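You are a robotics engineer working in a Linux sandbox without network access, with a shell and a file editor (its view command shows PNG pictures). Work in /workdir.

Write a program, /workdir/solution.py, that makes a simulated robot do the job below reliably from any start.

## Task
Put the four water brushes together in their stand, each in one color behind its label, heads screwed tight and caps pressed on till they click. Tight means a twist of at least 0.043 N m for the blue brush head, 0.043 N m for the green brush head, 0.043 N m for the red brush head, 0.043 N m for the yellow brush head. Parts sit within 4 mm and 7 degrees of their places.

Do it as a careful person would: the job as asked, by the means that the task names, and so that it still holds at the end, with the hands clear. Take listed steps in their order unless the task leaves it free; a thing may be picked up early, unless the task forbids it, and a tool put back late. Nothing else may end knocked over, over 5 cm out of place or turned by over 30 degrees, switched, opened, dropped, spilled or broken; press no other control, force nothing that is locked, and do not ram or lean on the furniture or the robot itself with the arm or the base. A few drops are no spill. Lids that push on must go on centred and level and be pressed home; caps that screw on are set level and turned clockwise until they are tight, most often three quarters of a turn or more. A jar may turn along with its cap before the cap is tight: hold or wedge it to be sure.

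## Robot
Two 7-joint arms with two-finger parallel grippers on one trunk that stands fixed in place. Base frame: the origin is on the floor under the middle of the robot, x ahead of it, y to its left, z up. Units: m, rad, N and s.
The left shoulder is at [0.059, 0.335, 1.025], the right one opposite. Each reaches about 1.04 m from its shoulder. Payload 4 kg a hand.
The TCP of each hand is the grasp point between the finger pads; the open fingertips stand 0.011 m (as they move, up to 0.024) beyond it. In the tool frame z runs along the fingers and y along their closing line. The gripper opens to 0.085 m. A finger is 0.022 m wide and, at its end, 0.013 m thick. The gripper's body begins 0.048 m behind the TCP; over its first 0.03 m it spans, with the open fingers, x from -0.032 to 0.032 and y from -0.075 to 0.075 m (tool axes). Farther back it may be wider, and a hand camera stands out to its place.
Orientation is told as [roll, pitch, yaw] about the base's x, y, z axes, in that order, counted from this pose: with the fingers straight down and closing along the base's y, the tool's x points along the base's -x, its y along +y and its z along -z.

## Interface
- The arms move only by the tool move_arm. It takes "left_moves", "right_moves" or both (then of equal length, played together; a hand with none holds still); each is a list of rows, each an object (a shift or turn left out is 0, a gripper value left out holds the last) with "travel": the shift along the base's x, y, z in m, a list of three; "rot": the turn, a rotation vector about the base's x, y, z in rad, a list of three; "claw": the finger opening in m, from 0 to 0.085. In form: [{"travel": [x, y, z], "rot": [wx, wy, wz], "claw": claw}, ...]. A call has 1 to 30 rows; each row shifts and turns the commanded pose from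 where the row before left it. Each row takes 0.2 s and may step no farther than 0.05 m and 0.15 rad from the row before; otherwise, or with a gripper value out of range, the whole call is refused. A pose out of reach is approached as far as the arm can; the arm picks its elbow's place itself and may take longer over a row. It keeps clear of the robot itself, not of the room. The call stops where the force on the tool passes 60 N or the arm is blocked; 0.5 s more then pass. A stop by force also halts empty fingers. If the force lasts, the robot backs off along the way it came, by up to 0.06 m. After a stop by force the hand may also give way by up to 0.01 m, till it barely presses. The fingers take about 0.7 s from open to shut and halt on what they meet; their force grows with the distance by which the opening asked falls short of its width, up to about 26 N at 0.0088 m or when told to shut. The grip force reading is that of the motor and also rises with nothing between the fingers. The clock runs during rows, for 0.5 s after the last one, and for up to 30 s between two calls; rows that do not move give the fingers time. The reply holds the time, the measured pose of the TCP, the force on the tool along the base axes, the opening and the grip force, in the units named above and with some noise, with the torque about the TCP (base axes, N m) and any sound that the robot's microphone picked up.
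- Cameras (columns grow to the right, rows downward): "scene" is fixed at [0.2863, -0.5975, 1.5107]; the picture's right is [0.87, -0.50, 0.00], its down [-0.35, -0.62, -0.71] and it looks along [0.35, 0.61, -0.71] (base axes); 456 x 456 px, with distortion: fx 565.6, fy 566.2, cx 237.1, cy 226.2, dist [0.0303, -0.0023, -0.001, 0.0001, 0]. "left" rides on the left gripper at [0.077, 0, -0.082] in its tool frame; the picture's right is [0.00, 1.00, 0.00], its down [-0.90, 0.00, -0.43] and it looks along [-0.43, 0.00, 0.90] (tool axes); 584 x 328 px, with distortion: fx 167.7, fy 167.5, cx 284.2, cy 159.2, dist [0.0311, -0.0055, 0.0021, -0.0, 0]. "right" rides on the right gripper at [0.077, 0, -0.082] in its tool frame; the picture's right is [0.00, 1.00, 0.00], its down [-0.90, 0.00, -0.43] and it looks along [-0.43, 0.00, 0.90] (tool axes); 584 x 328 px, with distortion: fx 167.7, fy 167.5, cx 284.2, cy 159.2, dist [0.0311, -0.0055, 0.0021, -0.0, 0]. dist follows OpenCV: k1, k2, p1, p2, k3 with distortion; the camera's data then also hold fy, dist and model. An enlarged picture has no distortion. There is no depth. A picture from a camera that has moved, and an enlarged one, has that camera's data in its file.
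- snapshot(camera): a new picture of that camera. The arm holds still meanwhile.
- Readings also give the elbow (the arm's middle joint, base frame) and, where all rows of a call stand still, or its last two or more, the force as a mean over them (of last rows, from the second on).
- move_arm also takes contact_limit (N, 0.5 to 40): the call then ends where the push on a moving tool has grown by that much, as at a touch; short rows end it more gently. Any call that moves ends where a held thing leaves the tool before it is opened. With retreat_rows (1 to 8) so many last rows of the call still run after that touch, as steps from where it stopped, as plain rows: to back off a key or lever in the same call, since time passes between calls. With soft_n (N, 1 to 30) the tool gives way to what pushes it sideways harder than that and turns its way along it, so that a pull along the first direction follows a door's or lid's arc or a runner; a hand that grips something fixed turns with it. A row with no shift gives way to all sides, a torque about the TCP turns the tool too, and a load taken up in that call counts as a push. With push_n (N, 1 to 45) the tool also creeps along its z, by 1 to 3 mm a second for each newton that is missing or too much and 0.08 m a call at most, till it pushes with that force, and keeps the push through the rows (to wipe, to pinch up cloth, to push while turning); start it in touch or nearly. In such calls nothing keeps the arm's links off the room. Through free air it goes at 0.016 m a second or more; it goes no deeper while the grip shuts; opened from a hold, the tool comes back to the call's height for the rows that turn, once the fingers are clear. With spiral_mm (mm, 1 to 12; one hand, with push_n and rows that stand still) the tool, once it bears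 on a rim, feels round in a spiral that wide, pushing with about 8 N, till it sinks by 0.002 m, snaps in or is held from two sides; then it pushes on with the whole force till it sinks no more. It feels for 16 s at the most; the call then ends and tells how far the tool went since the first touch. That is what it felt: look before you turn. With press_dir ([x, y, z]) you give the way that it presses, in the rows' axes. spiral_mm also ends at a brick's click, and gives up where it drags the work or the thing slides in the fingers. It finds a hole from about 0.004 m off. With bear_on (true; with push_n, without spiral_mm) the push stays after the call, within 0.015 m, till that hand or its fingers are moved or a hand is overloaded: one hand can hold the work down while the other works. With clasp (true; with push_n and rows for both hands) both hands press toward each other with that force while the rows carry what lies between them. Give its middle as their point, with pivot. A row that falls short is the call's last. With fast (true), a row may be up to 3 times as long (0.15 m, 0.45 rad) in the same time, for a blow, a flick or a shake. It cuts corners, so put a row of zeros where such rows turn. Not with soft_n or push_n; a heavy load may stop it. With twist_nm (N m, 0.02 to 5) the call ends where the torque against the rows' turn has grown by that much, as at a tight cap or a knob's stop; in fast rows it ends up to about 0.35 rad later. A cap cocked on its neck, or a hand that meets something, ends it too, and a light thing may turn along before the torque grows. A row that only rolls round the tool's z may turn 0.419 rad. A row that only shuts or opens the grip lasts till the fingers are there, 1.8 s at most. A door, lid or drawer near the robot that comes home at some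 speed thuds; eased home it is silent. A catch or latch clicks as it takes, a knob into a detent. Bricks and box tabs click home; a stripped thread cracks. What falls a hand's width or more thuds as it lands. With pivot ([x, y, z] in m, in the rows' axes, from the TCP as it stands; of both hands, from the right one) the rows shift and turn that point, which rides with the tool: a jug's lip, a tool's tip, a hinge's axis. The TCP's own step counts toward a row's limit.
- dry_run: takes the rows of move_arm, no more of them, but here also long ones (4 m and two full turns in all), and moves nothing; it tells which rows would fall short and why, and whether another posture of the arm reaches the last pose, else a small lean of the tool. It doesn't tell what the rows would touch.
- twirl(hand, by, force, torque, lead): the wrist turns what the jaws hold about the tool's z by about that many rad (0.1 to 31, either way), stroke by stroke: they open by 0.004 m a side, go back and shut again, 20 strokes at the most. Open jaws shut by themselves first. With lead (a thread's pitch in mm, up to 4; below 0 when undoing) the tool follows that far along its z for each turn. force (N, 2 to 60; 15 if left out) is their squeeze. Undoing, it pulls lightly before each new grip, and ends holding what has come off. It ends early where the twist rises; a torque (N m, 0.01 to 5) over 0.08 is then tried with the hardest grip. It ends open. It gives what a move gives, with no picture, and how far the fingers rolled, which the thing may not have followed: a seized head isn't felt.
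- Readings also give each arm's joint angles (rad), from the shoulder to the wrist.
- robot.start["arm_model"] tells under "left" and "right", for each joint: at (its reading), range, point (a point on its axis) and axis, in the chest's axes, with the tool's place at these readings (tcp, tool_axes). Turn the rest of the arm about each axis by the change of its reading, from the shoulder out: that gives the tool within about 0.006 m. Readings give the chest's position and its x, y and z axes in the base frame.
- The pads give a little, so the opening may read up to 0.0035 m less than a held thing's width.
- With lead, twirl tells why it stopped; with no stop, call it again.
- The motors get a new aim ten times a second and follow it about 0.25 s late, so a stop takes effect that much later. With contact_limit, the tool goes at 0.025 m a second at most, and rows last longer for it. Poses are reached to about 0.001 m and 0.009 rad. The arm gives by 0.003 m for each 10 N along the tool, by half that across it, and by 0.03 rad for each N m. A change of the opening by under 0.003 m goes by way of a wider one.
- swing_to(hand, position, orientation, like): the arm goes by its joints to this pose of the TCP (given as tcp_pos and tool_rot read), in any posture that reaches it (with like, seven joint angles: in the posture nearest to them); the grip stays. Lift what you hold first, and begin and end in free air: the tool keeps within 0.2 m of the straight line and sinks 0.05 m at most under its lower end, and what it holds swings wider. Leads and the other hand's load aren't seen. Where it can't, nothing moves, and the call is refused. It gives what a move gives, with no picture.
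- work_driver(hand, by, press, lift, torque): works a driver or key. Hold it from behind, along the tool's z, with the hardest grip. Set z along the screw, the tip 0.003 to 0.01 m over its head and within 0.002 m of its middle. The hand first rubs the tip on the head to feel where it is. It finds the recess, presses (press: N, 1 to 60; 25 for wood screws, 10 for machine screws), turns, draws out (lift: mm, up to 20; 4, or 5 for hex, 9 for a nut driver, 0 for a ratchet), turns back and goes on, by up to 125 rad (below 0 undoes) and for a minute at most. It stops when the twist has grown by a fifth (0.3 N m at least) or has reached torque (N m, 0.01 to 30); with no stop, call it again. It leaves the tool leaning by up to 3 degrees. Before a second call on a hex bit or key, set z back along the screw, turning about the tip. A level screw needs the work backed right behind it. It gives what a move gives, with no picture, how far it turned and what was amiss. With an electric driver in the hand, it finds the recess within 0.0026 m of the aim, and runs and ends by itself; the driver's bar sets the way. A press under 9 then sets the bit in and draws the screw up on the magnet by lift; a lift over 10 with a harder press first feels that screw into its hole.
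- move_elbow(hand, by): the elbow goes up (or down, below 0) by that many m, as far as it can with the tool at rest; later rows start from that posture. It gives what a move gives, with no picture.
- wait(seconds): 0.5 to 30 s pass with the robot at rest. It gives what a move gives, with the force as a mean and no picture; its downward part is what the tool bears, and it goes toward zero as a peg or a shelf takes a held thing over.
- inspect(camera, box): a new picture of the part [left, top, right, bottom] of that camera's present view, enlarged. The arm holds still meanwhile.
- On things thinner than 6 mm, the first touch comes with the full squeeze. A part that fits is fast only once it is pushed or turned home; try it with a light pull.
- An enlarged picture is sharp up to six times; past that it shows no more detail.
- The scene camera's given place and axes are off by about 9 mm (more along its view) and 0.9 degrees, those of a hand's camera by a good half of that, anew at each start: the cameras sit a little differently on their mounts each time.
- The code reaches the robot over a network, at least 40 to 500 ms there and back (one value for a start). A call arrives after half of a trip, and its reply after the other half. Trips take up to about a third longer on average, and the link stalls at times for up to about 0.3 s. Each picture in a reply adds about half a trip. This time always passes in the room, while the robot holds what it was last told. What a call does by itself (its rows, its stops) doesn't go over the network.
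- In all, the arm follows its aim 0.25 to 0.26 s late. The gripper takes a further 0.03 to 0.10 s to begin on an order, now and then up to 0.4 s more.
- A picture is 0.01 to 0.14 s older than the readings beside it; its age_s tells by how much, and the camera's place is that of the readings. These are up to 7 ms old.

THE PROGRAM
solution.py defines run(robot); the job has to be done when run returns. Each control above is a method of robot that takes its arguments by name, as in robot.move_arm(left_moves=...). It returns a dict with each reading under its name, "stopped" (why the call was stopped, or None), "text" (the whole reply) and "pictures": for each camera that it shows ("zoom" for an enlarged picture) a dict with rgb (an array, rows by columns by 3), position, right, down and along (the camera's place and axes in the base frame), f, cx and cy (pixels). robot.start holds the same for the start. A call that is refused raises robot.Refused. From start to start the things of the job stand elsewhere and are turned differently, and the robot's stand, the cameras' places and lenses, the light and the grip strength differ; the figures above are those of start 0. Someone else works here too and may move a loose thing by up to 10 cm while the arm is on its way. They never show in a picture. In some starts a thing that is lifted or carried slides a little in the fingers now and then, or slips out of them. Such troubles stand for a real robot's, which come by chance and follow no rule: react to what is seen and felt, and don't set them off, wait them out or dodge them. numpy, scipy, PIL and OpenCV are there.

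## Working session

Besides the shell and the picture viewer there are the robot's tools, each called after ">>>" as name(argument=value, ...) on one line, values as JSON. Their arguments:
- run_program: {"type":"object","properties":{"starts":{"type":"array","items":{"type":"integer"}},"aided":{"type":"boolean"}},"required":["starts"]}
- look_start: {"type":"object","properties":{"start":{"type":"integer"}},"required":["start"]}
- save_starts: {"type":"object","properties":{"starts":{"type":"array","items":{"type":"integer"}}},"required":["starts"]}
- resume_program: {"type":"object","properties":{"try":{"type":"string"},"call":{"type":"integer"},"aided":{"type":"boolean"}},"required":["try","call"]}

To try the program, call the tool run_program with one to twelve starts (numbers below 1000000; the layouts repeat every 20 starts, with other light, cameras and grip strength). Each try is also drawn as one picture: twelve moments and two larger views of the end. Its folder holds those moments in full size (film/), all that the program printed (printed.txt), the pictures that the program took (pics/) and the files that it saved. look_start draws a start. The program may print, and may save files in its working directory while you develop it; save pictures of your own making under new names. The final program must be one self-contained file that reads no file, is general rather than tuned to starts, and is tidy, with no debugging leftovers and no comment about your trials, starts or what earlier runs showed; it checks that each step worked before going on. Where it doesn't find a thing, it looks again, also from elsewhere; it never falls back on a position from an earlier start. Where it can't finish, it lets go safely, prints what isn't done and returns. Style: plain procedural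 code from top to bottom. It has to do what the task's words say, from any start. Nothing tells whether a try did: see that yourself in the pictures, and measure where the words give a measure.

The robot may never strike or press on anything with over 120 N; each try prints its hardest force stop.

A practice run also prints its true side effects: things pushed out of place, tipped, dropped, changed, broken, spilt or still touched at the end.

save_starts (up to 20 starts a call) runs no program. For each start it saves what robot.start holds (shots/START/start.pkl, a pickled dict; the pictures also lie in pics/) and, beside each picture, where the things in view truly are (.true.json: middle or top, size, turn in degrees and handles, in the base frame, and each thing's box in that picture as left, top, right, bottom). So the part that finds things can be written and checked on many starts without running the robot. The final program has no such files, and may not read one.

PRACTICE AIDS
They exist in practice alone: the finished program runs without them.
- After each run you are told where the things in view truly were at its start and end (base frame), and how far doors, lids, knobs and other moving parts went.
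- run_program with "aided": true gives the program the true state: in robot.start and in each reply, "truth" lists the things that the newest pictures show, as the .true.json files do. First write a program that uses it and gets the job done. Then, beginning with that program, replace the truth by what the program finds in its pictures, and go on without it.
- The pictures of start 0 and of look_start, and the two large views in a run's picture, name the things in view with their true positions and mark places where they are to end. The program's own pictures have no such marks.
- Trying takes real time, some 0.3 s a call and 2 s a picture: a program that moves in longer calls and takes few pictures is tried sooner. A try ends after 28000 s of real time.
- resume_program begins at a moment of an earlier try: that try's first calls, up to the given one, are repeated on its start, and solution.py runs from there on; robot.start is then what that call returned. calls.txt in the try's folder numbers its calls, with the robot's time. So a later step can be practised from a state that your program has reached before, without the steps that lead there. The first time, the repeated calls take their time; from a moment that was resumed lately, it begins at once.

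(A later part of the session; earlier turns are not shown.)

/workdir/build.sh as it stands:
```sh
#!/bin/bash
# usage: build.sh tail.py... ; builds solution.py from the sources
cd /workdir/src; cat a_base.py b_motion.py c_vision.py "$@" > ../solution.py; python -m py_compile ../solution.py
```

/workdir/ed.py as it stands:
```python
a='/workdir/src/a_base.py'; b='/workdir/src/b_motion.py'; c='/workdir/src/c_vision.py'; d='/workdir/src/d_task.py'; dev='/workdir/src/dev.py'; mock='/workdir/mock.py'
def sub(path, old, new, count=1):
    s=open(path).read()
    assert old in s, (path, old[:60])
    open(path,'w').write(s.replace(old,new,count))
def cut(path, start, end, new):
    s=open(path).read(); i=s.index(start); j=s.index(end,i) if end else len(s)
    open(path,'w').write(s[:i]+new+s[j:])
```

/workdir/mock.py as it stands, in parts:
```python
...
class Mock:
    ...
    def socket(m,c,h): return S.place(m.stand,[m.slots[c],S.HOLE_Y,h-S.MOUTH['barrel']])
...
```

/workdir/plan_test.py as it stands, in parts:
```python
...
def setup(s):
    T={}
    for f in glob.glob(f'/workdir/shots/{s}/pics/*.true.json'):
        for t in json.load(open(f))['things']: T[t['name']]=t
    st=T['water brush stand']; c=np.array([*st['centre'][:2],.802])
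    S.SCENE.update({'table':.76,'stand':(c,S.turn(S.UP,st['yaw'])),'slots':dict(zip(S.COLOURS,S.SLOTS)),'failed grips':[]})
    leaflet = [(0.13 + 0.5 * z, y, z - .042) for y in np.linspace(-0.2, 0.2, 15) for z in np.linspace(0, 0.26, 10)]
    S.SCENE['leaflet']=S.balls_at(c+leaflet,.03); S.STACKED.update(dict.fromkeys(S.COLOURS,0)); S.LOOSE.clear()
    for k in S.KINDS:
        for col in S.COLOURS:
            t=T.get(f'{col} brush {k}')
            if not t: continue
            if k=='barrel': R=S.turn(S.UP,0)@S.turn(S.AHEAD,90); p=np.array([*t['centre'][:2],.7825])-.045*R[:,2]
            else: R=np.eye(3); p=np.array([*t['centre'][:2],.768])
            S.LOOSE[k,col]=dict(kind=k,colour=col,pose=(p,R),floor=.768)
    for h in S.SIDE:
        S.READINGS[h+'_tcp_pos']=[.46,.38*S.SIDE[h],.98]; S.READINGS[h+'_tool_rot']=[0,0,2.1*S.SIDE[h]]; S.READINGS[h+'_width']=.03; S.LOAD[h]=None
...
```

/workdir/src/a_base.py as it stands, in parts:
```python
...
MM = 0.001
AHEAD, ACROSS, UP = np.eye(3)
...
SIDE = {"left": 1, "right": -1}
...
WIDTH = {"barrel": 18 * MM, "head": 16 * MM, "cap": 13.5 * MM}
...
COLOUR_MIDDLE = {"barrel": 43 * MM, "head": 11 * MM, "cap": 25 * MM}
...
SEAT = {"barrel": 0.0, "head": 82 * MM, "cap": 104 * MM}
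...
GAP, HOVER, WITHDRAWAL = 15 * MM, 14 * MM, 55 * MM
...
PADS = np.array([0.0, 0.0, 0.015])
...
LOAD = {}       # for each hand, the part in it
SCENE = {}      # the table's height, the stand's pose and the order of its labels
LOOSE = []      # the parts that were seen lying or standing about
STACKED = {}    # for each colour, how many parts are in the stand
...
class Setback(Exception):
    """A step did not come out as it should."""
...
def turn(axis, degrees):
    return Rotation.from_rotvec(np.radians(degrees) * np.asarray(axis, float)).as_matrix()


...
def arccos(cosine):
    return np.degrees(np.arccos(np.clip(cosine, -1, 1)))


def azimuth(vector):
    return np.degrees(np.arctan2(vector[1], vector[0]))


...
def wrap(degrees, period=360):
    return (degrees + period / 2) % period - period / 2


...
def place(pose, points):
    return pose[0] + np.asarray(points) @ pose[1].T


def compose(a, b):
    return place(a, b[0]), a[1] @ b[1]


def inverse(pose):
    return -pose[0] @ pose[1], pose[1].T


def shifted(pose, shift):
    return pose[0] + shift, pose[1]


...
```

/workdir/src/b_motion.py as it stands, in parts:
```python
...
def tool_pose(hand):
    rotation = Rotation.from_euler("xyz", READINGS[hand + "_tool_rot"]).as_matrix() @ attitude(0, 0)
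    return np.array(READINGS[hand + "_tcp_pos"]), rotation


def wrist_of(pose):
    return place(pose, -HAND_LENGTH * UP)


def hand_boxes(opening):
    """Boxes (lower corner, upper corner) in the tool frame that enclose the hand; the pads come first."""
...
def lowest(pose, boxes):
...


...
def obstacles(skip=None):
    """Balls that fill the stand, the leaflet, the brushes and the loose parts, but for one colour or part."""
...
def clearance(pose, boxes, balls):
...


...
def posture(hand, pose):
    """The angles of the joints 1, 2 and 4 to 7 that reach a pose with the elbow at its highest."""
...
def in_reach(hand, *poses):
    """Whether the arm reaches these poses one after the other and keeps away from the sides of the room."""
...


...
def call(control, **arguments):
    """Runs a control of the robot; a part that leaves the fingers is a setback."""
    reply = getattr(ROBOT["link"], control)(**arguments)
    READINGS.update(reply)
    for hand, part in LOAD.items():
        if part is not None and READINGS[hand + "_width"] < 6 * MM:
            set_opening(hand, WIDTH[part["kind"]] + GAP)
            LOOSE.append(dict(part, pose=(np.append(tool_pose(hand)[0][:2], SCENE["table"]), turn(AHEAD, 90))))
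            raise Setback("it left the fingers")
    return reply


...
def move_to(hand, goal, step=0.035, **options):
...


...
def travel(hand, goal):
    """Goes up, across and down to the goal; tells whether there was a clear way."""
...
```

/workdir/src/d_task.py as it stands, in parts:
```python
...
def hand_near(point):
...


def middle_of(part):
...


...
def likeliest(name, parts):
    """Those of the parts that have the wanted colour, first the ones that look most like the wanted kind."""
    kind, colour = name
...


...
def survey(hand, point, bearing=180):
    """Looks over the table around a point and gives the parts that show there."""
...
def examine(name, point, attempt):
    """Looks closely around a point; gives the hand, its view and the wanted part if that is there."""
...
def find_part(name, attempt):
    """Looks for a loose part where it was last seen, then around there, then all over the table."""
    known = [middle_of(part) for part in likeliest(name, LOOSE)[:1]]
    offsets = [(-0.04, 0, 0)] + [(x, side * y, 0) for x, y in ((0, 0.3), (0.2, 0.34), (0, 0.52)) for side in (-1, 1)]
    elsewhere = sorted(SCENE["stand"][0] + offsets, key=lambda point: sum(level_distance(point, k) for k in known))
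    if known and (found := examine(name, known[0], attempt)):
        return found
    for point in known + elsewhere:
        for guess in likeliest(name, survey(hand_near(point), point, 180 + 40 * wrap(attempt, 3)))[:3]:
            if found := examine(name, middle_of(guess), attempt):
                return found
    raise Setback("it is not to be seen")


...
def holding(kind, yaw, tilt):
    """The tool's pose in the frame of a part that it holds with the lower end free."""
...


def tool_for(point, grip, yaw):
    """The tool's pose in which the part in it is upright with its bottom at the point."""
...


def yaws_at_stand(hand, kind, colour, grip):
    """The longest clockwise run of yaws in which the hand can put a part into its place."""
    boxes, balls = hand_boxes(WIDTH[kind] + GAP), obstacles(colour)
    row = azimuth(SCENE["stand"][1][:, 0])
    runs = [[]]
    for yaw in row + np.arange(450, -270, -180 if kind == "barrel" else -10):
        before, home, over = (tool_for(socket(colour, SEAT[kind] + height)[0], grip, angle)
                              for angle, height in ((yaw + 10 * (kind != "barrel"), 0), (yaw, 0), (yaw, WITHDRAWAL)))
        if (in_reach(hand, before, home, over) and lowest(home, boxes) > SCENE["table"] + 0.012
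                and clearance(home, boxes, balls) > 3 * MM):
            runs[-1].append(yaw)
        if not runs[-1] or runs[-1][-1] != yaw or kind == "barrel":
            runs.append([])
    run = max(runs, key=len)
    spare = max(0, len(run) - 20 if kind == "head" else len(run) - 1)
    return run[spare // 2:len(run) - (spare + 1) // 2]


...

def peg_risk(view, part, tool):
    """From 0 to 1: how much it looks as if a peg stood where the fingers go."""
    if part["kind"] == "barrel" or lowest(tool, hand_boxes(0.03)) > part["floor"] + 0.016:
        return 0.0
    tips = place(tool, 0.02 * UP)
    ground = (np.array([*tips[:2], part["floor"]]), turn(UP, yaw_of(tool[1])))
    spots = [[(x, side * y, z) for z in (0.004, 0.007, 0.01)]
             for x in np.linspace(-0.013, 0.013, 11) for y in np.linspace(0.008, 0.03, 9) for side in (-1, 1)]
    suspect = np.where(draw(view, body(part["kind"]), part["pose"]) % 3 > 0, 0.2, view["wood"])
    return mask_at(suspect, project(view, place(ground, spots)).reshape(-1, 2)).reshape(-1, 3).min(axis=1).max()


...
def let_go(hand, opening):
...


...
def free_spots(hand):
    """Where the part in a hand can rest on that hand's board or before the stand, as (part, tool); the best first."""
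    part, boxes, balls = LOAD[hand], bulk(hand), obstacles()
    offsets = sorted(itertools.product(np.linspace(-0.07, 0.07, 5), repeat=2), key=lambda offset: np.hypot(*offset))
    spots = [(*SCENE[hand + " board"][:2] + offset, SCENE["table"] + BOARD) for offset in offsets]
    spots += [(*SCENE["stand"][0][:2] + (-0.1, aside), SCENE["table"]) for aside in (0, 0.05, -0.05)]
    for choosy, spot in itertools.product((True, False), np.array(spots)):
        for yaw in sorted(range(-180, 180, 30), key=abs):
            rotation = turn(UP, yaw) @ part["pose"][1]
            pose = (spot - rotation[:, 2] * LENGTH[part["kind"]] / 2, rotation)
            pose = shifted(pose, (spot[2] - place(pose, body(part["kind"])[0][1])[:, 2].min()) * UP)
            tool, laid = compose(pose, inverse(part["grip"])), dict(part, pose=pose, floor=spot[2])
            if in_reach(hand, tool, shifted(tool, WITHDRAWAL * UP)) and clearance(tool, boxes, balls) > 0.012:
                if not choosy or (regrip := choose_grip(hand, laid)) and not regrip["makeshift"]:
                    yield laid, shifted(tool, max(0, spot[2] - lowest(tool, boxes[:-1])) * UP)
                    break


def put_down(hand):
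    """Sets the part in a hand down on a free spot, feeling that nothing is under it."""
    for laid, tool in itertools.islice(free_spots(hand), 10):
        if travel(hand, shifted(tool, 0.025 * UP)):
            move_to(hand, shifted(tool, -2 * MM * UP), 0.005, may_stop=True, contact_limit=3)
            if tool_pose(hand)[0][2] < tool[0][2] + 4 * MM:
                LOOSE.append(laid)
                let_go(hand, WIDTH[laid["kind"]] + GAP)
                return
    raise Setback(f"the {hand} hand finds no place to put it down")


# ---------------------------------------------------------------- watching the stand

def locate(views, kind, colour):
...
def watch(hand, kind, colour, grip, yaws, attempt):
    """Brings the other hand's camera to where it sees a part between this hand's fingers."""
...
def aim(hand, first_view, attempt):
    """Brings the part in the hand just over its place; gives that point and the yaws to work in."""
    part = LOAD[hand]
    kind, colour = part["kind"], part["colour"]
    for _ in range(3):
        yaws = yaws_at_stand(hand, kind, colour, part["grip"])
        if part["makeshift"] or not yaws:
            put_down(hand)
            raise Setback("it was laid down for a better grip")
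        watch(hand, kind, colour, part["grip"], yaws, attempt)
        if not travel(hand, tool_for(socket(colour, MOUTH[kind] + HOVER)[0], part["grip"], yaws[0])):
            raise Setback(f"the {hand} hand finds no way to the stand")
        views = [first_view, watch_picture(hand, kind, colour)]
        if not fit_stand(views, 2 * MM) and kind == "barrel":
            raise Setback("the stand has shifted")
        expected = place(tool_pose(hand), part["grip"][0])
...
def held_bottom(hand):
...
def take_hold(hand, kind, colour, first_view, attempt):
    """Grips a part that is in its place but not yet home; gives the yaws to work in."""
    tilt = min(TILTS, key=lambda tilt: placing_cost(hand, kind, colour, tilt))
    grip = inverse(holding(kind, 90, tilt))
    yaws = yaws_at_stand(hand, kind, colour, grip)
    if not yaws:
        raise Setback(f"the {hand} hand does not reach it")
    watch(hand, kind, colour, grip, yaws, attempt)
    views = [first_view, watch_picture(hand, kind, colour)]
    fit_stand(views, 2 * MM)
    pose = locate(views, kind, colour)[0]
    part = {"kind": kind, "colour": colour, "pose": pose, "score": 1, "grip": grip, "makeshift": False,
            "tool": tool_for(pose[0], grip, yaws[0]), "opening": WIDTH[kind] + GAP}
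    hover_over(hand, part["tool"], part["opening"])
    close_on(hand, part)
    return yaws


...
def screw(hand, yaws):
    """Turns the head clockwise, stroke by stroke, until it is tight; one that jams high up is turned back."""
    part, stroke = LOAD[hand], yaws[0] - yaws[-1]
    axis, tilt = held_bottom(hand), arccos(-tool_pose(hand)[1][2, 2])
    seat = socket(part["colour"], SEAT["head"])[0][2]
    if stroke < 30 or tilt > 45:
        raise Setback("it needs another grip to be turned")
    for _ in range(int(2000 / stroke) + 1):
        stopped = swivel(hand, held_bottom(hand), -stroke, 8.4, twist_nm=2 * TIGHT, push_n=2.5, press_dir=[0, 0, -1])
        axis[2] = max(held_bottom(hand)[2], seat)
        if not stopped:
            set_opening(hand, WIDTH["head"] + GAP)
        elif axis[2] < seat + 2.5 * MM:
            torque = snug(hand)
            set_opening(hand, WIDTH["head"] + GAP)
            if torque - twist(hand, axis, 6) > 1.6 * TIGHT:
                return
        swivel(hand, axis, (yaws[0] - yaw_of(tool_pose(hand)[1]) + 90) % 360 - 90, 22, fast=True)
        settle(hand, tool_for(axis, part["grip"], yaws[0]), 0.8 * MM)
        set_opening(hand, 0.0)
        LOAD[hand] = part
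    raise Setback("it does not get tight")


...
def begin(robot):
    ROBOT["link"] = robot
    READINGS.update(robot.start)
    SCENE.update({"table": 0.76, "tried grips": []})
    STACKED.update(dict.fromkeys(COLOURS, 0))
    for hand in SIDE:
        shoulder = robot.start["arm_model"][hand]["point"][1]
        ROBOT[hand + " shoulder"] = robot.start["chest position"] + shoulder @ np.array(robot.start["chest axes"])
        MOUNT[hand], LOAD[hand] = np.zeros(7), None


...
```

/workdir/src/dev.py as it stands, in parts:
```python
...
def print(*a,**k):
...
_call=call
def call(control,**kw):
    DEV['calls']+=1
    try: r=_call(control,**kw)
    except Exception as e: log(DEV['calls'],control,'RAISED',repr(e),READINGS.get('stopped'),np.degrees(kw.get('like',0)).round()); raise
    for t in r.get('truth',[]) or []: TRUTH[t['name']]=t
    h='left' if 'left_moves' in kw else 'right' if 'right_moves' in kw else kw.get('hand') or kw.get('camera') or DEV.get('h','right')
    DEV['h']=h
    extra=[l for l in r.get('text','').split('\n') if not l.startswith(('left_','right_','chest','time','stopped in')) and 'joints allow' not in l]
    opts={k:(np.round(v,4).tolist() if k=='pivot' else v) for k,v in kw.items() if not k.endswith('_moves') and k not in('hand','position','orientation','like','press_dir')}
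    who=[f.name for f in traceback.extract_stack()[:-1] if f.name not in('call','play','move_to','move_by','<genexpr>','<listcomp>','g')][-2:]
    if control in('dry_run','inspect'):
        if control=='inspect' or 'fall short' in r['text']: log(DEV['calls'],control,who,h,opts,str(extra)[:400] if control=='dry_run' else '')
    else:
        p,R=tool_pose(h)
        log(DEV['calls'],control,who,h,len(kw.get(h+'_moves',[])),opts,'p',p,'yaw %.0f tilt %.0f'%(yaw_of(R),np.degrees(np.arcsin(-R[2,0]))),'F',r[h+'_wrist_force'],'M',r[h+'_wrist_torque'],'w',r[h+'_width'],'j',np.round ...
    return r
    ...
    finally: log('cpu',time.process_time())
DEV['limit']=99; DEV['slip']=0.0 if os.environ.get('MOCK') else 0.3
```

```bash
cd /workdir; ./build.sh d_task.py; cat > e.py <<'E'
from off import *
import plan_test as P
for s in (7,19,0,2,4,5,11):
    P.setup(s); S.LOOSE.clear() if 0 else None
E
sed -i 's/S.LOOSE\[k,col\]=dict(kind=k,colour=col,pose=(p,R),floor=.768)/S.LOOSE.append(dict(kind=k,colour=col,pose=(p,R),floor=.768))/; s/failed grips/tried grips/' plan_test.py; cat watch_test.py; cat > e.py <<'E'
import plan_test as P, solution as S, numpy as np
for s in (7,19,2,11):
    P.setup(s); S.LOOSE.clear(); order=sorted(S.COLOURS,key=lambda c:-S.socket(c)[0][1]); print('layout',s,S.SCENE['stand'][0])
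    for k,lv in (('head',1),('cap',2)):
      for hand in ('right','left'):
        for i,c in enumerate(order):
            for j,o in enumerate(order): S.STACKED[o]=lv+(j<i)
            out=[]
            for tilt in (47,55,65,75,90,105,-47,-55,-65,-75,-90,-105):
                g=S.inverse(S.holding(k,90,tilt)); y=S.yaws_at_stand(hand,k,c,g)
                if not y: out.append('%d:-'%tilt); continue
                t=S.tool_for(S.socket(c,S.SEAT[k])[0],g,y[0]); w=S.wrist_of(t)-t[0]
                out.append('%d:%.0f'%(tilt,S.azimuth(w)))
            print(k,hand,i,' '.join(out))
E
python e.py
```

```text
from plan_test import *
got={}
def fake_travel(h,pose): got['p']=pose; return True
S.travel=fake_travel
def fail(h): raise S.Setback('x')
S.park=fail
for s in map(int,sys.argv[1:]):
    setup(s); out=[]; t0=time.time()
    order=sorted(S.COLOURS,key=lambda c:-S.socket(c)[0][1])
    for k in S.KINDS:
        for col in order:
            h='left' if k=='barrel' else 'right'
            if (k,col) not in S.LOOSE: S.STACKED[col]+=1; out.append('-'); continue
            tool,grip=S.choose_grip(h,S.LOOSE[k,col],None); y=S.yaws_at_stand(h,k,col,grip); del S.LOOSE[k,col]
            t=S.tool_for(S.socket(col,S.SEAT[k])[0],grip,y[0]); tl=np.degrees(np.arctan2(-t[1][2,0],-t[1][2,2]))
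            try:
                S.watch(h,k,col,grip,y); v=S.place(got['p'],S.CAMERA_PLACE)-S.socket(col,S.MOUTH[k]+S.HOVER)[0]
                o='b%.0f e%.0f d%.0f j%.0f'%(S.azimuth(v)%360,90-S.arccos(S.unit(v)[2]),100*np.linalg.norm(v),abs(S.wrap(S.azimuth(v)-y[0]-90,180)))
            except S.Setback: o='FAIL'
            out.append('%s%.0f y%.0f/%d %s'%(k[0],tl,y[0]%360,len(y),o))
            S.STACKED[col]+=1
    print(s,'%.0fs'%(time.time()-t0)); [print('   ',' | '.join(out[i:i+4])) for i in (0,4,8)]
layout 7 [ 0.466 -0.039  0.802]
head right 0 47:-154 55:-164 65:-164 75:-164 90:- 105:- -47:-44 -55:-174 -65:166 -75:156 -90:146 -105:-
head right 1 47:-164 55:-164 65:-174 75:-174 90:- 105:- -47:-44 -55:-54 -65:-64 -75:- -90:- -105:-
head right 2 47:-54 55:-64 65:-64 75:166 90:- 105:- -47:-34 -55:-54 -65:-64 -75:-74 -90:- -105:-
head right 3 47:-44 55:-54 65:-54 75:-64 90:- 105:- -47:-34 -55:-44 -65:-54 -75:-54 -90:-74 -105:-
head left 0 47:-114 55:-114 65:-114 75:106 90:- 105:- -47:-94 -55:-104 -65:-114 -75:76 -90:- -105:-
head left 1 47:-114 55:-124 65:-124 75:-154 90:- 105:- -47:-114 -55:-124 -65:-124 -75:-154 -90:- -105:-
head left 2 47:-124 55:-134 65:-134 75:-154 90:- 105:- -47:-124 -55:-134 -65:-134 -75:-154 -90:-164 -105:-
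head left 3 47:-134 55:-144 65:-144 75:-154 90:- 105:- -47:-134 -55:-144 -65:-144 -75:-154 -90:-154 -105:-
cap right 0 47:166 55:166 65:166 75:166 90:166 105:- -47:-74 -55:-84 -65:156 -75:156 -90:146 -105:-
cap right 1 47:176 55:176 65:176 75:176 90:176 105:- -47:-74 -55:-84 -65:-84 -75:156 -90:- -105:-
cap right 2 47:-84 55:-84 65:-94 75:166 90:166 105:- -47:-84 -55:-74 -65:-84 -75:- -90:- -105:-
cap right 3 47:-84 55:-84 65:-84 75:-84 90:-94 105:- -47:-74 -55:-74 -65:-74 -75:-74 -90:-74 -105:-
cap left 0 47:-154 55:-154 65:86 75:86 90:86 105:- -47:-144 -55:-144 -65:76 -75:66 -90:66 -105:-
cap left 1 47:-154 55:-164 65:-174 75:-174 90:-174 105:- -47:-154 -55:-154 -65:-164 -75:-154 -90:- -105:-
cap left 2 47:-164 55:-164 65:-174 75:-174 90:176 105:- -47:-164 -55:-164 -65:-164 -75:-164 -90:-164 -105:-
cap left 3 47:-174 55:-174 65:-174 75:-174 90:-174 105:- -47:-174 -55:-174 -65:-164 -75:-164 -90:-164 -105:-
layout 19 [ 0.513 -0.017  0.802]
head right 0 47:-162 55:-162 65:-162 75:-162 90:- 105:- -47:-52 -55:-172 -65:178 -75:168 -90:158 -105:-
head right 1 47:-162 55:-162 65:-162 75:-162 90:- 105:- -47:-42 -55:-62 -65:-62 -75:158 -90:- -105:-
head right 2 47:-52 55:-62 65:-62 75:178 90:- 105:- -47:-42 -55:-52 -65:-62 -75:-72 -90:- -105:-
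head right 3 47:-52 55:-52 65:-62 75:-62 90:- 105:- -47:-42 -55:-52 -65:-62 -75:-62 -90:-72 -105:-
head left 0 47:-112 55:-112 65:-112 75:118 90:- 105:- -47:-102 -55:-112 -65:-112 -75:78 -90:68 -105:-
head left 1 47:-112 55:-122 65:-122 75:-152 90:- 105:- -47:-112 -55:-122 -65:-122 -75:-152 -90:- -105:-
head left 2 47:-122 55:-132 65:-132 75:-152 90:- 105:- -47:-122 -55:-132 -65:-132 -75:-152 -90:-162 -105:-
head left 3 47:-142 55:-142 65:-142 75:-152 90:- 105:- -47:-142 -55:-142 -65:-142 -75:-152 -90:-152 -105:-
cap right 0 47:168 55:168 65:168 75:168 90:168 105:- -47:-82 -55:-82 -65:158 -75:158 -90:148 -105:-
cap right 1 47:178 55:178 65:178 75:178 90:178 105:- -47:-82 -55:-82 -65:-82 -75:158 -90:- -105:-
cap right 2 47:-92 55:-92 65:-92 75:168 90:168 105:- -47:-82 -55:-82 -65:-82 -75:- -90:- -105:-
cap right 3 47:-92 55:-92 65:-92 75:-92 90:-92 105:- -47:-92 -55:-82 -65:-82 -75:-72 -90:-72 -105:-
cap left 0 47:-152 55:-152 65:88 75:88 90:98 105:- -47:-142 -55:-142 -65:78 -75:78 -90:78 -105:-
cap left 1 47:-152 55:-162 65:-172 75:-172 90:-172 105:- -47:-152 -55:-152 -65:-162 -75:-152 -90:- -105:-
cap left 2 47:-162 55:-162 65:-172 75:-172 90:178 105:- -47:-162 -55:-162 -65:-162 -75:-162 -90:-162 -105:-
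cap left 3 47:-172 55:-172 65:-172 75:-172 90:-172 105:- -47:-172 -55:-172 -65:-162 -75:-162 -90:-162 -105:-
layout 2 [0.556 0.04  0.802]
head right 0 47:-153 55:-153 65:-163 75:-163 90:- 105:- -47:-63 -55:-63 -65:-73 -75:177 -90:167 -105:-
head right 1 47:-163 55:-163 65:-163 75:-163 90:- 105:- -47:-63 -55:-63 -65:-63 -75:167 -90:157 -105:-
head right 2 47:-53 55:-63 65:-63 75:-173 90:- 105:- -47:-53 -55:-53 -65:-63 -75:-73 -90:- -105:-
head right 3 47:-53 55:-53 65:-63 75:-63 90:- 105:- -47:-53 -55:-53 -65:-63 -75:-63 -90:-73 -105:-
head left 0 47:137 55:137 65:127 75:127 90:- 105:- -47:-93 -55:-103 -65:-113 -75:87 -90:77 -105:-
head left 1 47:-113 55:-113 65:-123 75:-153 90:- 105:- -47:-103 -55:-113 -65:-123 -75:-153 -90:- -105:-
head left 2 47:-113 55:-123 65:-123 75:-153 90:- 105:- -47:-113 -55:-123 -65:-123 -75:-153 -90:- -105:-
head left 3 47:-133 55:-133 65:-133 75:-143 90:- 105:- -47:-133 -55:-133 -65:-133 -75:-143 -90:-143 -105:-
cap right 0 47:177 55:177 65:177 75:177 90:177 105:- -47:-93 -55:-93 -65:-93 -75:167 -90:157 -105:-
cap right 1 47:177 55:177 65:177 75:177 90:177 105:- -47:-93 -55:-93 -65:-93 -75:167 -90:157 -105:-
cap right 2 47:-93 55:-93 65:-93 75:177 90:177 105:- -47:-93 -55:-83 -65:-93 -75:157 -90:- -105:-
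cap right 3 47:-93 55:-93 65:-103 75:-103 90:-103 105:- -47:-93 -55:-93 -65:-83 -75:-83 -90:-83 -105:-
cap left 0 47:97 55:97 65:97 75:97 90:107 105:- -47:-143 -55:-133 -65:87 -75:87 -90:87 -105:-
cap left 1 47:-153 55:-153 65:-173 75:-173 90:-173 105:- -47:-153 -55:-143 -65:-163 -75:-153 -90:- -105:-
cap left 2 47:-163 55:-163 65:-173 75:-173 90:177 105:- -47:-163 -55:-153 -65:-163 -75:-153 -90:- -105:-
cap left 3 47:-163 55:-163 65:-163 75:-173 90:-173 105:- -47:-163 -55:-163 -65:-153 -75:-153 -90:-153 -105:-
layout 11 [ 0.683 -0.002  0.802]
head right 0 47:-173 55:-163 65:-173 75:-173 90:- 105:- -47:-93 -55:-163 -65:-93 -75:177 -90:167 -105:-
head right 1 47:-173 55:-173 65:-173 75:-173 90:- 105:- -47:-93 -55:-93 -65:-93 -75:167 -90:157 -105:-
head right 2 47:-83 55:-83 65:-83 75:-173 90:- 105:- -47:-83 -55:-83 -65:-83 -75:157 -90:147 -105:-
head right 3 47:-83 55:-83 65:-83 75:-83 90:- 105:- -47:-83 -55:-83 -65:-83 -75:-83 -90:-93 -105:-
head left 0 47:137 55:137 65:137 75:137 90:- 105:- -47:137 -55:137 -65:127 -75:117 -90:107 -105:-
head left 1 47:-133 55:-143 65:-143 75:-163 90:- 105:- -47:-133 -55:-143 -65:-143 -75:-163 -90:- -105:-
head left 2 47:-143 55:-143 65:-143 75:-163 90:- 105:- -47:-143 -55:-143 -65:-143 -75:-163 -90:-173 -105:-
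head left 3 47:-153 55:-153 65:-153 75:-153 90:- 105:- -47:-153 -55:-153 -65:-153 -75:-153 -90:-163 -105:-
cap right 0 47:177 55:177 65:177 75:167 90:167 105:- -47:-113 -55:177 -65:167 -75:167 -90:157 -105:-
cap right 1 47:167 55:167 65:167 75:167 90:167 105:- -47:-113 -55:-113 -65:-103 -75:157 -90:157 -105:-
cap right 2 47:-113 55:-113 65:-103 75:167 90:167 105:- -47:-113 -55:-113 -65:-103 -75:157 -90:157 -105:-
cap right 3 47:-113 55:-113 65:-113 75:-113 90:-113 105:- -47:-113 -55:-113 -65:-103 -75:-103 -90:-93 -105:-
cap left 0 47:107 55:107 65:107 75:117 90:117 105:- -47:107 -55:-163 -65:107 -75:107 -90:97 -105:-
cap left 1 47:-163 55:-163 65:-173 75:-173 90:177 105:- -47:-163 -55:-163 -65:-173 -75:-163 -90:- -105:-
cap left 2 47:-163 55:-173 65:177 75:177 90:177 105:- -47:-163 -55:-173 -65:-173 -75:-173 -90:-173 -105:-
cap left 3 47:-173 55:-173 65:-173 75:-173 90:177 105:- -47:-173 -55:-173 -65:-173 -75:-173 -90:-173 -105:-
```

```bash
cd /workdir; python - <<'E'
from ed import *
cut(d,"def yaws_at_stand(","def peg_risk(",'''def is_steep(grip):
    """Whether the tool leans so far from the part's axis that it cannot work round it."""
    return grip[1][2, 2] > -0.75


def crowding(hand, tool):
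    """The angle by which the wrist is off the direction that leaves most room for the other hand."""
    return abs(wrap(azimuth(wrist_of(tool) - tool[0]) - 180 + 60 * SIDE[hand]))


def yaws_at_stand(hand, kind, colour, grip):
    """The yaws in which the hand can put a part into its place: a clockwise run to screw in, or else the best one."""
    boxes, balls = hand_boxes(WIDTH[kind] + GAP), obstacles(colour)
    row = azimuth(SCENE["stand"][1][:, 0])
    runs = [[]]
    for yaw in row + np.arange(450, -270, -180 if kind == "barrel" else -10):
        before, home, over = (tool_for(socket(colour, SEAT[kind] + height)[0], grip, angle)
                              for angle, height in ((yaw + 10 * (kind != "barrel"), 0), (yaw, 0), (yaw, WITHDRAWAL)))
        if (in_reach(hand, before, home, over) and lowest(home, boxes) > SCENE["table"] + 0.012
                and clearance(home, boxes, balls) > 3 * MM):
            runs[-1].append(yaw)
        elif runs[-1]:
            runs.append([])
    if is_steep(grip) or kind == "barrel":
        inner = [yaw for run in runs for yaw in (run if kind == "barrel" else run[1:-1])]
        return sorted(inner, key=lambda yaw: round(crowding(hand, tool_for(0 * UP, grip, yaw))))[:1]
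    run = max(runs, key=len)
    spare = max(0, len(run) - 20 if kind == "head" else len(run) - 1)
    return run[spare // 2:len(run) - (spare + 1) // 2]


def placing_cost(hand, kind, colour, tilt):
    """How awkward it is to put a part into its place with this tilt of the tool."""
    grip = inverse(holding(kind, 90, tilt))
    yaws = yaws_at_stand(hand, kind, colour, grip)
    if not yaws:
        return np.inf
    tool = tool_for(socket(colour, SEAT[kind])[0], grip, yaws[0])
    cost = abs(tilt) / 25 + max(0, 25 - posture(hand, tool)[4]) / 15
    if kind != "barrel" and is_steep(grip):
        return cost + 5 + crowding(hand, tool) / 40
    return cost + (min(20 / len(yaws), 5) if kind == "head" else 0)


''')
sub(d,'''    axis, tilt = held_bottom(hand), arccos(-tool_pose(hand)[1][2, 2])
    seat = socket(part["colour"], SEAT["head"])[0][2]
    if stroke < 30 or tilt > 45:
''','''    axis, seat = held_bottom(hand), socket(part["colour"], SEAT["head"])[0][2]
    if stroke < 30:
''')
E
./build.sh d_task.py; cat > watch2.py <<'E'
import sys, plan_test as P, solution as S, numpy as np
got={}
def fake_travel(h,pose): got['p']=pose; return True
S.travel=fake_travel
def fail(h): raise S.Setback('x')
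S.park=fail
for s in map(int,sys.argv[1:]):
    P.setup(s); S.LOOSE.clear(); order=sorted(S.COLOURS,key=lambda c:-S.socket(c)[0][1]); print('layout',s,S.SCENE['stand'][0])
    for k,lv in (('barrel',0),('head',1),('cap',2)):
      for hand in ('right','left'):
        line=[]
        for i,c in enumerate(order):
            for j,o in enumerate(order): S.STACKED[o]=lv+(j<i if lv else j>i)
            out=[]
            for tilt in (47,55,65,75,90,-47,-55,-65,-75,-90):
                g=S.inverse(S.holding(k,90,tilt)); y=S.yaws_at_stand(hand,k,c,g)
                if not y: out.append('-'); continue
                t=S.tool_for(S.socket(c,S.SEAT[k])[0],g,y[0])
                try: S.watch(hand,k,c,g,y,0); o='%d'%(S.crowding(hand,t)/10)
                except S.Setback: o='F%d'%(S.crowding(hand,t)/10)
                out.append(o)
            line.append(' '.join('%2s'%o for o in out))
        print('%6s %5s'%(k,hand),' | '.join(line),flush=True)
E
export OMP_NUM_THREADS=1; time (python watch2.py 7 2 > v/s1.txt & python watch2.py 11 0 > v/s2.txt; wait); cat v/s1.txt v/s2.txt
```

```text
layout 7 [ 0.466 -0.039  0.802]
barrel right  6  6  -  -  -  6  6  -  -  - |  6  6  -  -  -  6  -  -  -  - |  6  6  -  -  -  -  -  -  -  - |  6  6  -  -  -  -  -  -  -  -
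barrel  left  5  5  -  -  -  -  -  -  -  - |  5  5  -  -  -  5  -  -  -  - |  5  5  -  -  -  5  5  -  -  - |  5  5  -  -  -  5  5  5  -  -
  head right  4  5  5  5  -  0  2  3  9  - |  0  0  6  6  -  0  2  3  -  - |  0  0  1  -  -  0  2  3  -  - |  0  1  1  1  -  0  2  3  4  -
  head  left  0  1  2  2  -  1  3  5  -  - |  4  4  4  5  -  4  6  7  -  - |  4  4  4  4  -  4  5  6  7  - |  4  4  4  4  -  4  4  5  6  7
   cap right  4  4  5  5  5  0  1  2  8  9 |  0  0  6  6  6  0  1  3  -  - |  0  0  1  - F7  0  1  3  -  - |  0  0  1  1  1  0  1  3  4  -
   cap  left  0  1  2  2  2  1  2  4  5  - |  1  3  4  5  5  1  3  7  -  - |  4  4  4  4  4  1  3  6  7  - |  4  4  4  4  4  1  3  5  6  7
layout 2 [0.556 0.04  0.802]
barrel right  6  6  -  -  -  6  6  6  6  - |  6  6  -  -  -  6  6  6  -  - |  6  6  -  -  -  6  6  -  -  - |  6  6  -  -  -  6  -  -  -  -
barrel  left  5  5  -  -  -  -  -  -  -  - |  5  5  -  -  -  5  -  -  -  - |  5  5  -  -  -  5  -  -  -  - |  5  5  -  -  -  5  5  -  -  -
  head right  4  4  5  5  -  0  0  1  7  8 |  0  0  0  5  -  0  0  1  -  - |  0  0  0  6  -  0  0  2  -  - |  0  0  0  0  -  0  0  2  3  -
  head  left  0  0  0  0  -  0  1  3  4  - |  5  5  5  5  -  5  6  8  -  - |  4  4  4  4  -  4  6  7  -  - |  4  4  4  4  -  4  5  6  7  8
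   cap right  5  0  5  5  5  0  0  1  7  8 |  5  0  5  5  5  0  0  1  -  - |  0  0  1  6  5  0  0  1  -  - |  0  0  0  0  0  0  0  1  2  3
   cap  left  0  0  0  0  0  0  0  2  3  - |  1  3  5  5  5  1  3  7  -  - |  4  4  4  4  4  1  3  6  -  - |  4  4  4  4  4  1  3  6  7  8
layout 11 [ 0.683 -0.002  0.802]
barrel right  7  7  -  -  -  7  7  7  7  - |  7  7  -  -  -  7  7  7  7  - |  7  7  -  -  -  7  7  7  7  - |  7  7  -  -  -  7  7  7  -  -
barrel  left  4  4  -  -  -  4  -  -  -  - |  4  4  -  -  -  4  -  -  -  - |  4  4  -  -  -  4  4  -  -  - |  4  4  -  -  -  4  4  4  -  -
  head right  6  1  6  6  -  0  0  0  7  - |  6  1  1  6  -  0  0  0  8  - |  0  0  0  6  -  0  0  0  -  - |  0  0  0  0  -  0  0  0  1  -
  head  left  0  0  0  0  -  0  0  0  1  2 |  5  5  5  5  -  5  5  6  -  - |  5  4  4  5  -  5  5  6  6  - |  4  4  4  4  -  4  4  5  6  -
   cap right  6  5  5  6  6  0  0  0  7  8 |  6  1  6  6  6  0  0  0  8  - |  0  0  0  6  6  0  0  0  8  - |  0  0  0  0  0  0  0  0  0  1
   cap  left  0  0  0  0  0  0  0  0  1  2 |  2  5  5  5  5  2  5  6  -  - |  5  4  4  4  5  2  4  5  6  - |  4  4  4  4  4  2  4  5  5  6
layout 0 [0.628 0.061 0.802]
barrel right  4  4  -  -  -  4  4  4  -  - |  4  4  -  -  -  4  4  -  -  - |  4  4  -  -  -  4  -  -  -  - |  4  4  -  -  -  4  -  -  -  -
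barrel  left  7  7  -  -  -  7  7  -  -  - |  7  7  -  -  -  7  7  -  -  - |  7  7  -  -  -  7  7  7  7  - |  7  7  -  -  -  7  7  7  7  -
  head right  0  0  0  5  -  0  0  1  7  - |  0  0  0  5  -  0  0  1  -  - |  0  0  0  -  -  0  0  0  -  - |  0  0  0  0  -  0  0  0  1  2
  head  left  0  0  0  0  -  0  1  2  3  - |  6  6  6  6  -  6  6  8  9  - |  6  6  6  6  -  6  6  7  8  - |  6  6  6  6  -  6  6  6  7  8
   cap right  0  0  5  5  5  0  0  3  6  8 |  0  0  5  5  5  0  0  3  -  - |  0  0  3  -  -  0  0  3  -  - |  0  0  0  0  0  0  0  0  1  2
   cap  left  0  0  0  0  0  0  0  2  3  - |  0  1  6  6  6  0  1  7  8  - |  6  6  6  6  6  0  1  6  7  8 |  6  6  6  6  6  0  1  6  6  8
real	0m38.251s
user	1m8.762s
sys	0m0.378s
```

```bash
cd /workdir; python - <<'E'
from ed import *
cut(d,"def put_down(","# ---------------------------------------------------------------- watching",'''def put_down(hand):
    """Sets the part in a hand down on a free spot; it goes on to the next if it feels something under it."""
    spots = ((laid, tool) for laid, tool in itertools.islice(free_spots(hand), 20)
             if travel(hand, shifted(tool, 0.03 * UP)))
    for count, (laid, tool) in enumerate(spots):
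        move_to(hand, shifted(tool, -2 * MM * UP), 0.005, may_stop=True, contact_limit=3)
        if tool_pose(hand)[0][2] < tool[0][2] + 4 * MM or count == 4:
            LOOSE.append(laid)
            let_go(hand, WIDTH[laid["kind"]] + GAP)
            return
    raise Setback(f"the {hand} hand finds no place to put it down")


''')
sub(d,'''    part = LOAD[hand]
    kind, colour = part["kind"], part["colour"]
    for _ in range(3):
        yaws = yaws_at_stand(hand, kind, colour, part["grip"])
        if part["makeshift"] or not yaws:
''','''    part = LOAD[hand]
    kind, colour, first_attempt = part["kind"], part["colour"], part.setdefault("held since", attempt)
    for _ in range(3):
        yaws = yaws_at_stand(hand, kind, colour, part["grip"])
        if part["makeshift"] or not yaws or attempt > first_attempt + 2:
''')
sub(d,'''            tool, laid = compose(pose, inverse(part["grip"])), dict(part, pose=pose, floor=spot[2])
''','''            tool, laid = compose(pose, inverse(part["grip"])), loose_part(part, pose, spot[2])
''')
sub(b,'''            LOOSE.append(dict(part, pose=(np.append(tool_pose(hand)[0][:2], SCENE["table"]), turn(AHEAD, 90))))
''','''            below = np.append(place(tool_pose(hand), PADS)[:2], SCENE["table"])
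            LOOSE.append(loose_part(part, (below + COLOUR_MIDDLE[part["kind"]] * ACROSS, turn(AHEAD, 90)), below[2]))
''') if 'LOOSE.append(dict(part, pose' in open(b).read() else None
sub(b,'''def call(control''','''def loose_part(part, pose, floor):
    return {"kind": part["kind"], "colour": part["colour"], "pose": pose, "floor": floor, "score": 1}


def call(control''')
sub(d,'''    for point in known + elsewhere:
        for guess in likeliest(name, survey(hand_near(point), point, 180 + 40 * wrap(attempt, 3)))[:3]:
            if found := examine(name, middle_of(guess), attempt):
                return found
''','''    for point in known + elsewhere if SCENE["missed"].count(name) < 4 else ():
        for guess in likeliest(name, survey(hand_near(point), point, 180 + 40 * wrap(attempt, 3)))[:3]:
            if found := examine(name, middle_of(guess), attempt):
                return found
    SCENE["missed"].append(name)
''')
sub(d,'"tried grips": []','"tried grips": [], "missed": []')
sub(d,'''    part = {"kind": kind, "colour": colour, "pose": pose, "score": 1, "grip": grip, "makeshift": False,''','''    part = {"kind": kind, "colour": colour, "pose": pose, "grip": grip, "makeshift": False,''')
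sub(dev,"else 0.3","else 0.22")
E
grep -n "LOOSE.append" src/*.py; ./build.sh d_task.py dev.py; time N=45 ./mk.sh "7 2" slip=0.2 move=0.1 slide=0.2 seed=1
```

```text
src/b_motion.py:137:            LOOSE.append(loose_part(part, (below + COLOUR_MIDDLE[part["kind"]] * ACROSS, turn(AHEAD, 90)), below[2]))
src/d_task.py:344:            LOOSE.append(laid)
/workdir/solution.py:422: UserWarning: Gimbal lock detected. Setting third angle to zero since it is not possible to uniquely determine all angles.
  if not all(swing(hand, first, last) for first, last in zip(stages, stages[1:])):
/workdir/solution.py:295: UserWarning: Gimbal lock detected. Setting third angle to zero since it is not possible to uniquely determine all angles.
  reply = getattr(ROBOT["link"], control)(**arguments)
  slid 246
  moved 437 cap yellow
  dropped 448 head blue [ 0.5   -0.358  0.776]
[ 450.6] blue head: it left the fingers
  dropped 500 head blue [0.371 0.096 0.768]
[ 502.6] blue head: it left the fingers
COLLISION 564 ('right', 'floor', 28) [0.375 0.111 0.767]
COLLISION 565 ('right', 'head', 'blue') -8.0
[ 568.7] blue head: the fingers did not get hold of it
COLLISION 613 ('left', 'floor', 30) [0.41  0.106 0.765]
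[ 644.5] blue head: it was laid down for a better grip
[ 709.8] blue head: it needs another grip to be turned
  moved 834 head green
[ 839.0] green head: it has been moved
  dropped 1009 head red [ 0.458 -0.187  0.768]
[1014.2] red head: it left the fingers
  slid 1048
[1066.8] red head: it was laid down for a better grip
[1119.2] red head: it needs another grip to be turned
  dropped 1469 cap green [ 0.552 -0.168  0.767]
[1473.3] green cap: it left the fingers
  slid 1601
  dropped 1602 cap yellow [ 0.499 -0.191  0.767]
[1608.1] yellow cap: it left the fingers
[1700.1] All four brushes are together.
MOCK 7 home 12 sim 1700 s cpu 92 s calls 924 pics 146
  moved 406 head red
  dropped 430 head blue [0.66  0.028 0.768]
[ 434.2] blue head: it left the fingers
[ 472.3] blue head: the right hand finds no grip on it
[ 490.4] blue head: the left camera finds no place to look from
[ 501.2] blue head: the right hand finds no grip on it
[ 508.0] blue head: the right hand finds no grip on it
[ 519.7] blue head: the left camera finds no place to look from
[ 530.5] blue head: the right hand finds no grip on it
[ 537.3] blue head: the right hand finds no grip on it
[ 549.0] blue head: the left camera finds no place to look from
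[ 559.8] blue head: the right hand finds no grip on it
  dropped 869 head yellow [ 0.518 -0.087  0.768]
[ 875.8] yellow head: it left the fingers
[ 903.3] yellow head: the right hand finds no grip on it
[ 924.9] yellow head: the left hand finds no grip on it
[ 954.2] yellow head: the right hand finds no grip on it
[ 971.9] yellow head: the right hand finds no grip on it
[1001.4] yellow head: the left hand finds no grip on it
[1030.7] yellow head: the right hand finds no grip on it
[1048.4] yellow head: the right hand finds no grip on it
[1077.8] yellow head: the left hand finds no grip on it
[1107.2] yellow head: the right hand finds no grip on it
[1227.4] blue head: the right hand finds no grip on it
[1236.4] blue head: the right hand finds no grip on it
[1247.7] blue head: the left camera finds no place to look from
[1258.9] blue head: the right hand finds no grip on it
[1267.9] blue head: the right hand finds no grip on it
[1279.2] blue head: the left camera finds no place to look from
[1290.4] blue head: the right hand finds no grip on it
[1299.4] blue head: the right hand finds no grip on it
[1310.7] blue head: the left camera finds no place to look from
[1321.9] blue head: the right hand finds no grip on it
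[1331.0] yellow head: the right hand finds no grip on it
[1347.7] yellow head: the right hand finds no grip on it
[1454.9] yellow head: it is not to be seen
[1472.6] yellow head: the right hand finds no grip on it
[1490.4] yellow head: the right hand finds no grip on it
[1527.1] yellow head: the left hand finds no grip on it
[1547.8] yellow head: the right hand finds no grip on it
[1564.5] yellow head: the right hand finds no grip on it
[1594.5] yellow head: the left hand finds no grip on it
[1623.8] yellow head: the right hand finds no grip on it
[1645.9] Not done: blue head, yellow head, blue cap, yellow cap
MOCK 2 home 8 sim 1646 s cpu 188 s calls 967 pics 211
real	3m8.363s
user	4m37.584s
sys	0m0.389s
```

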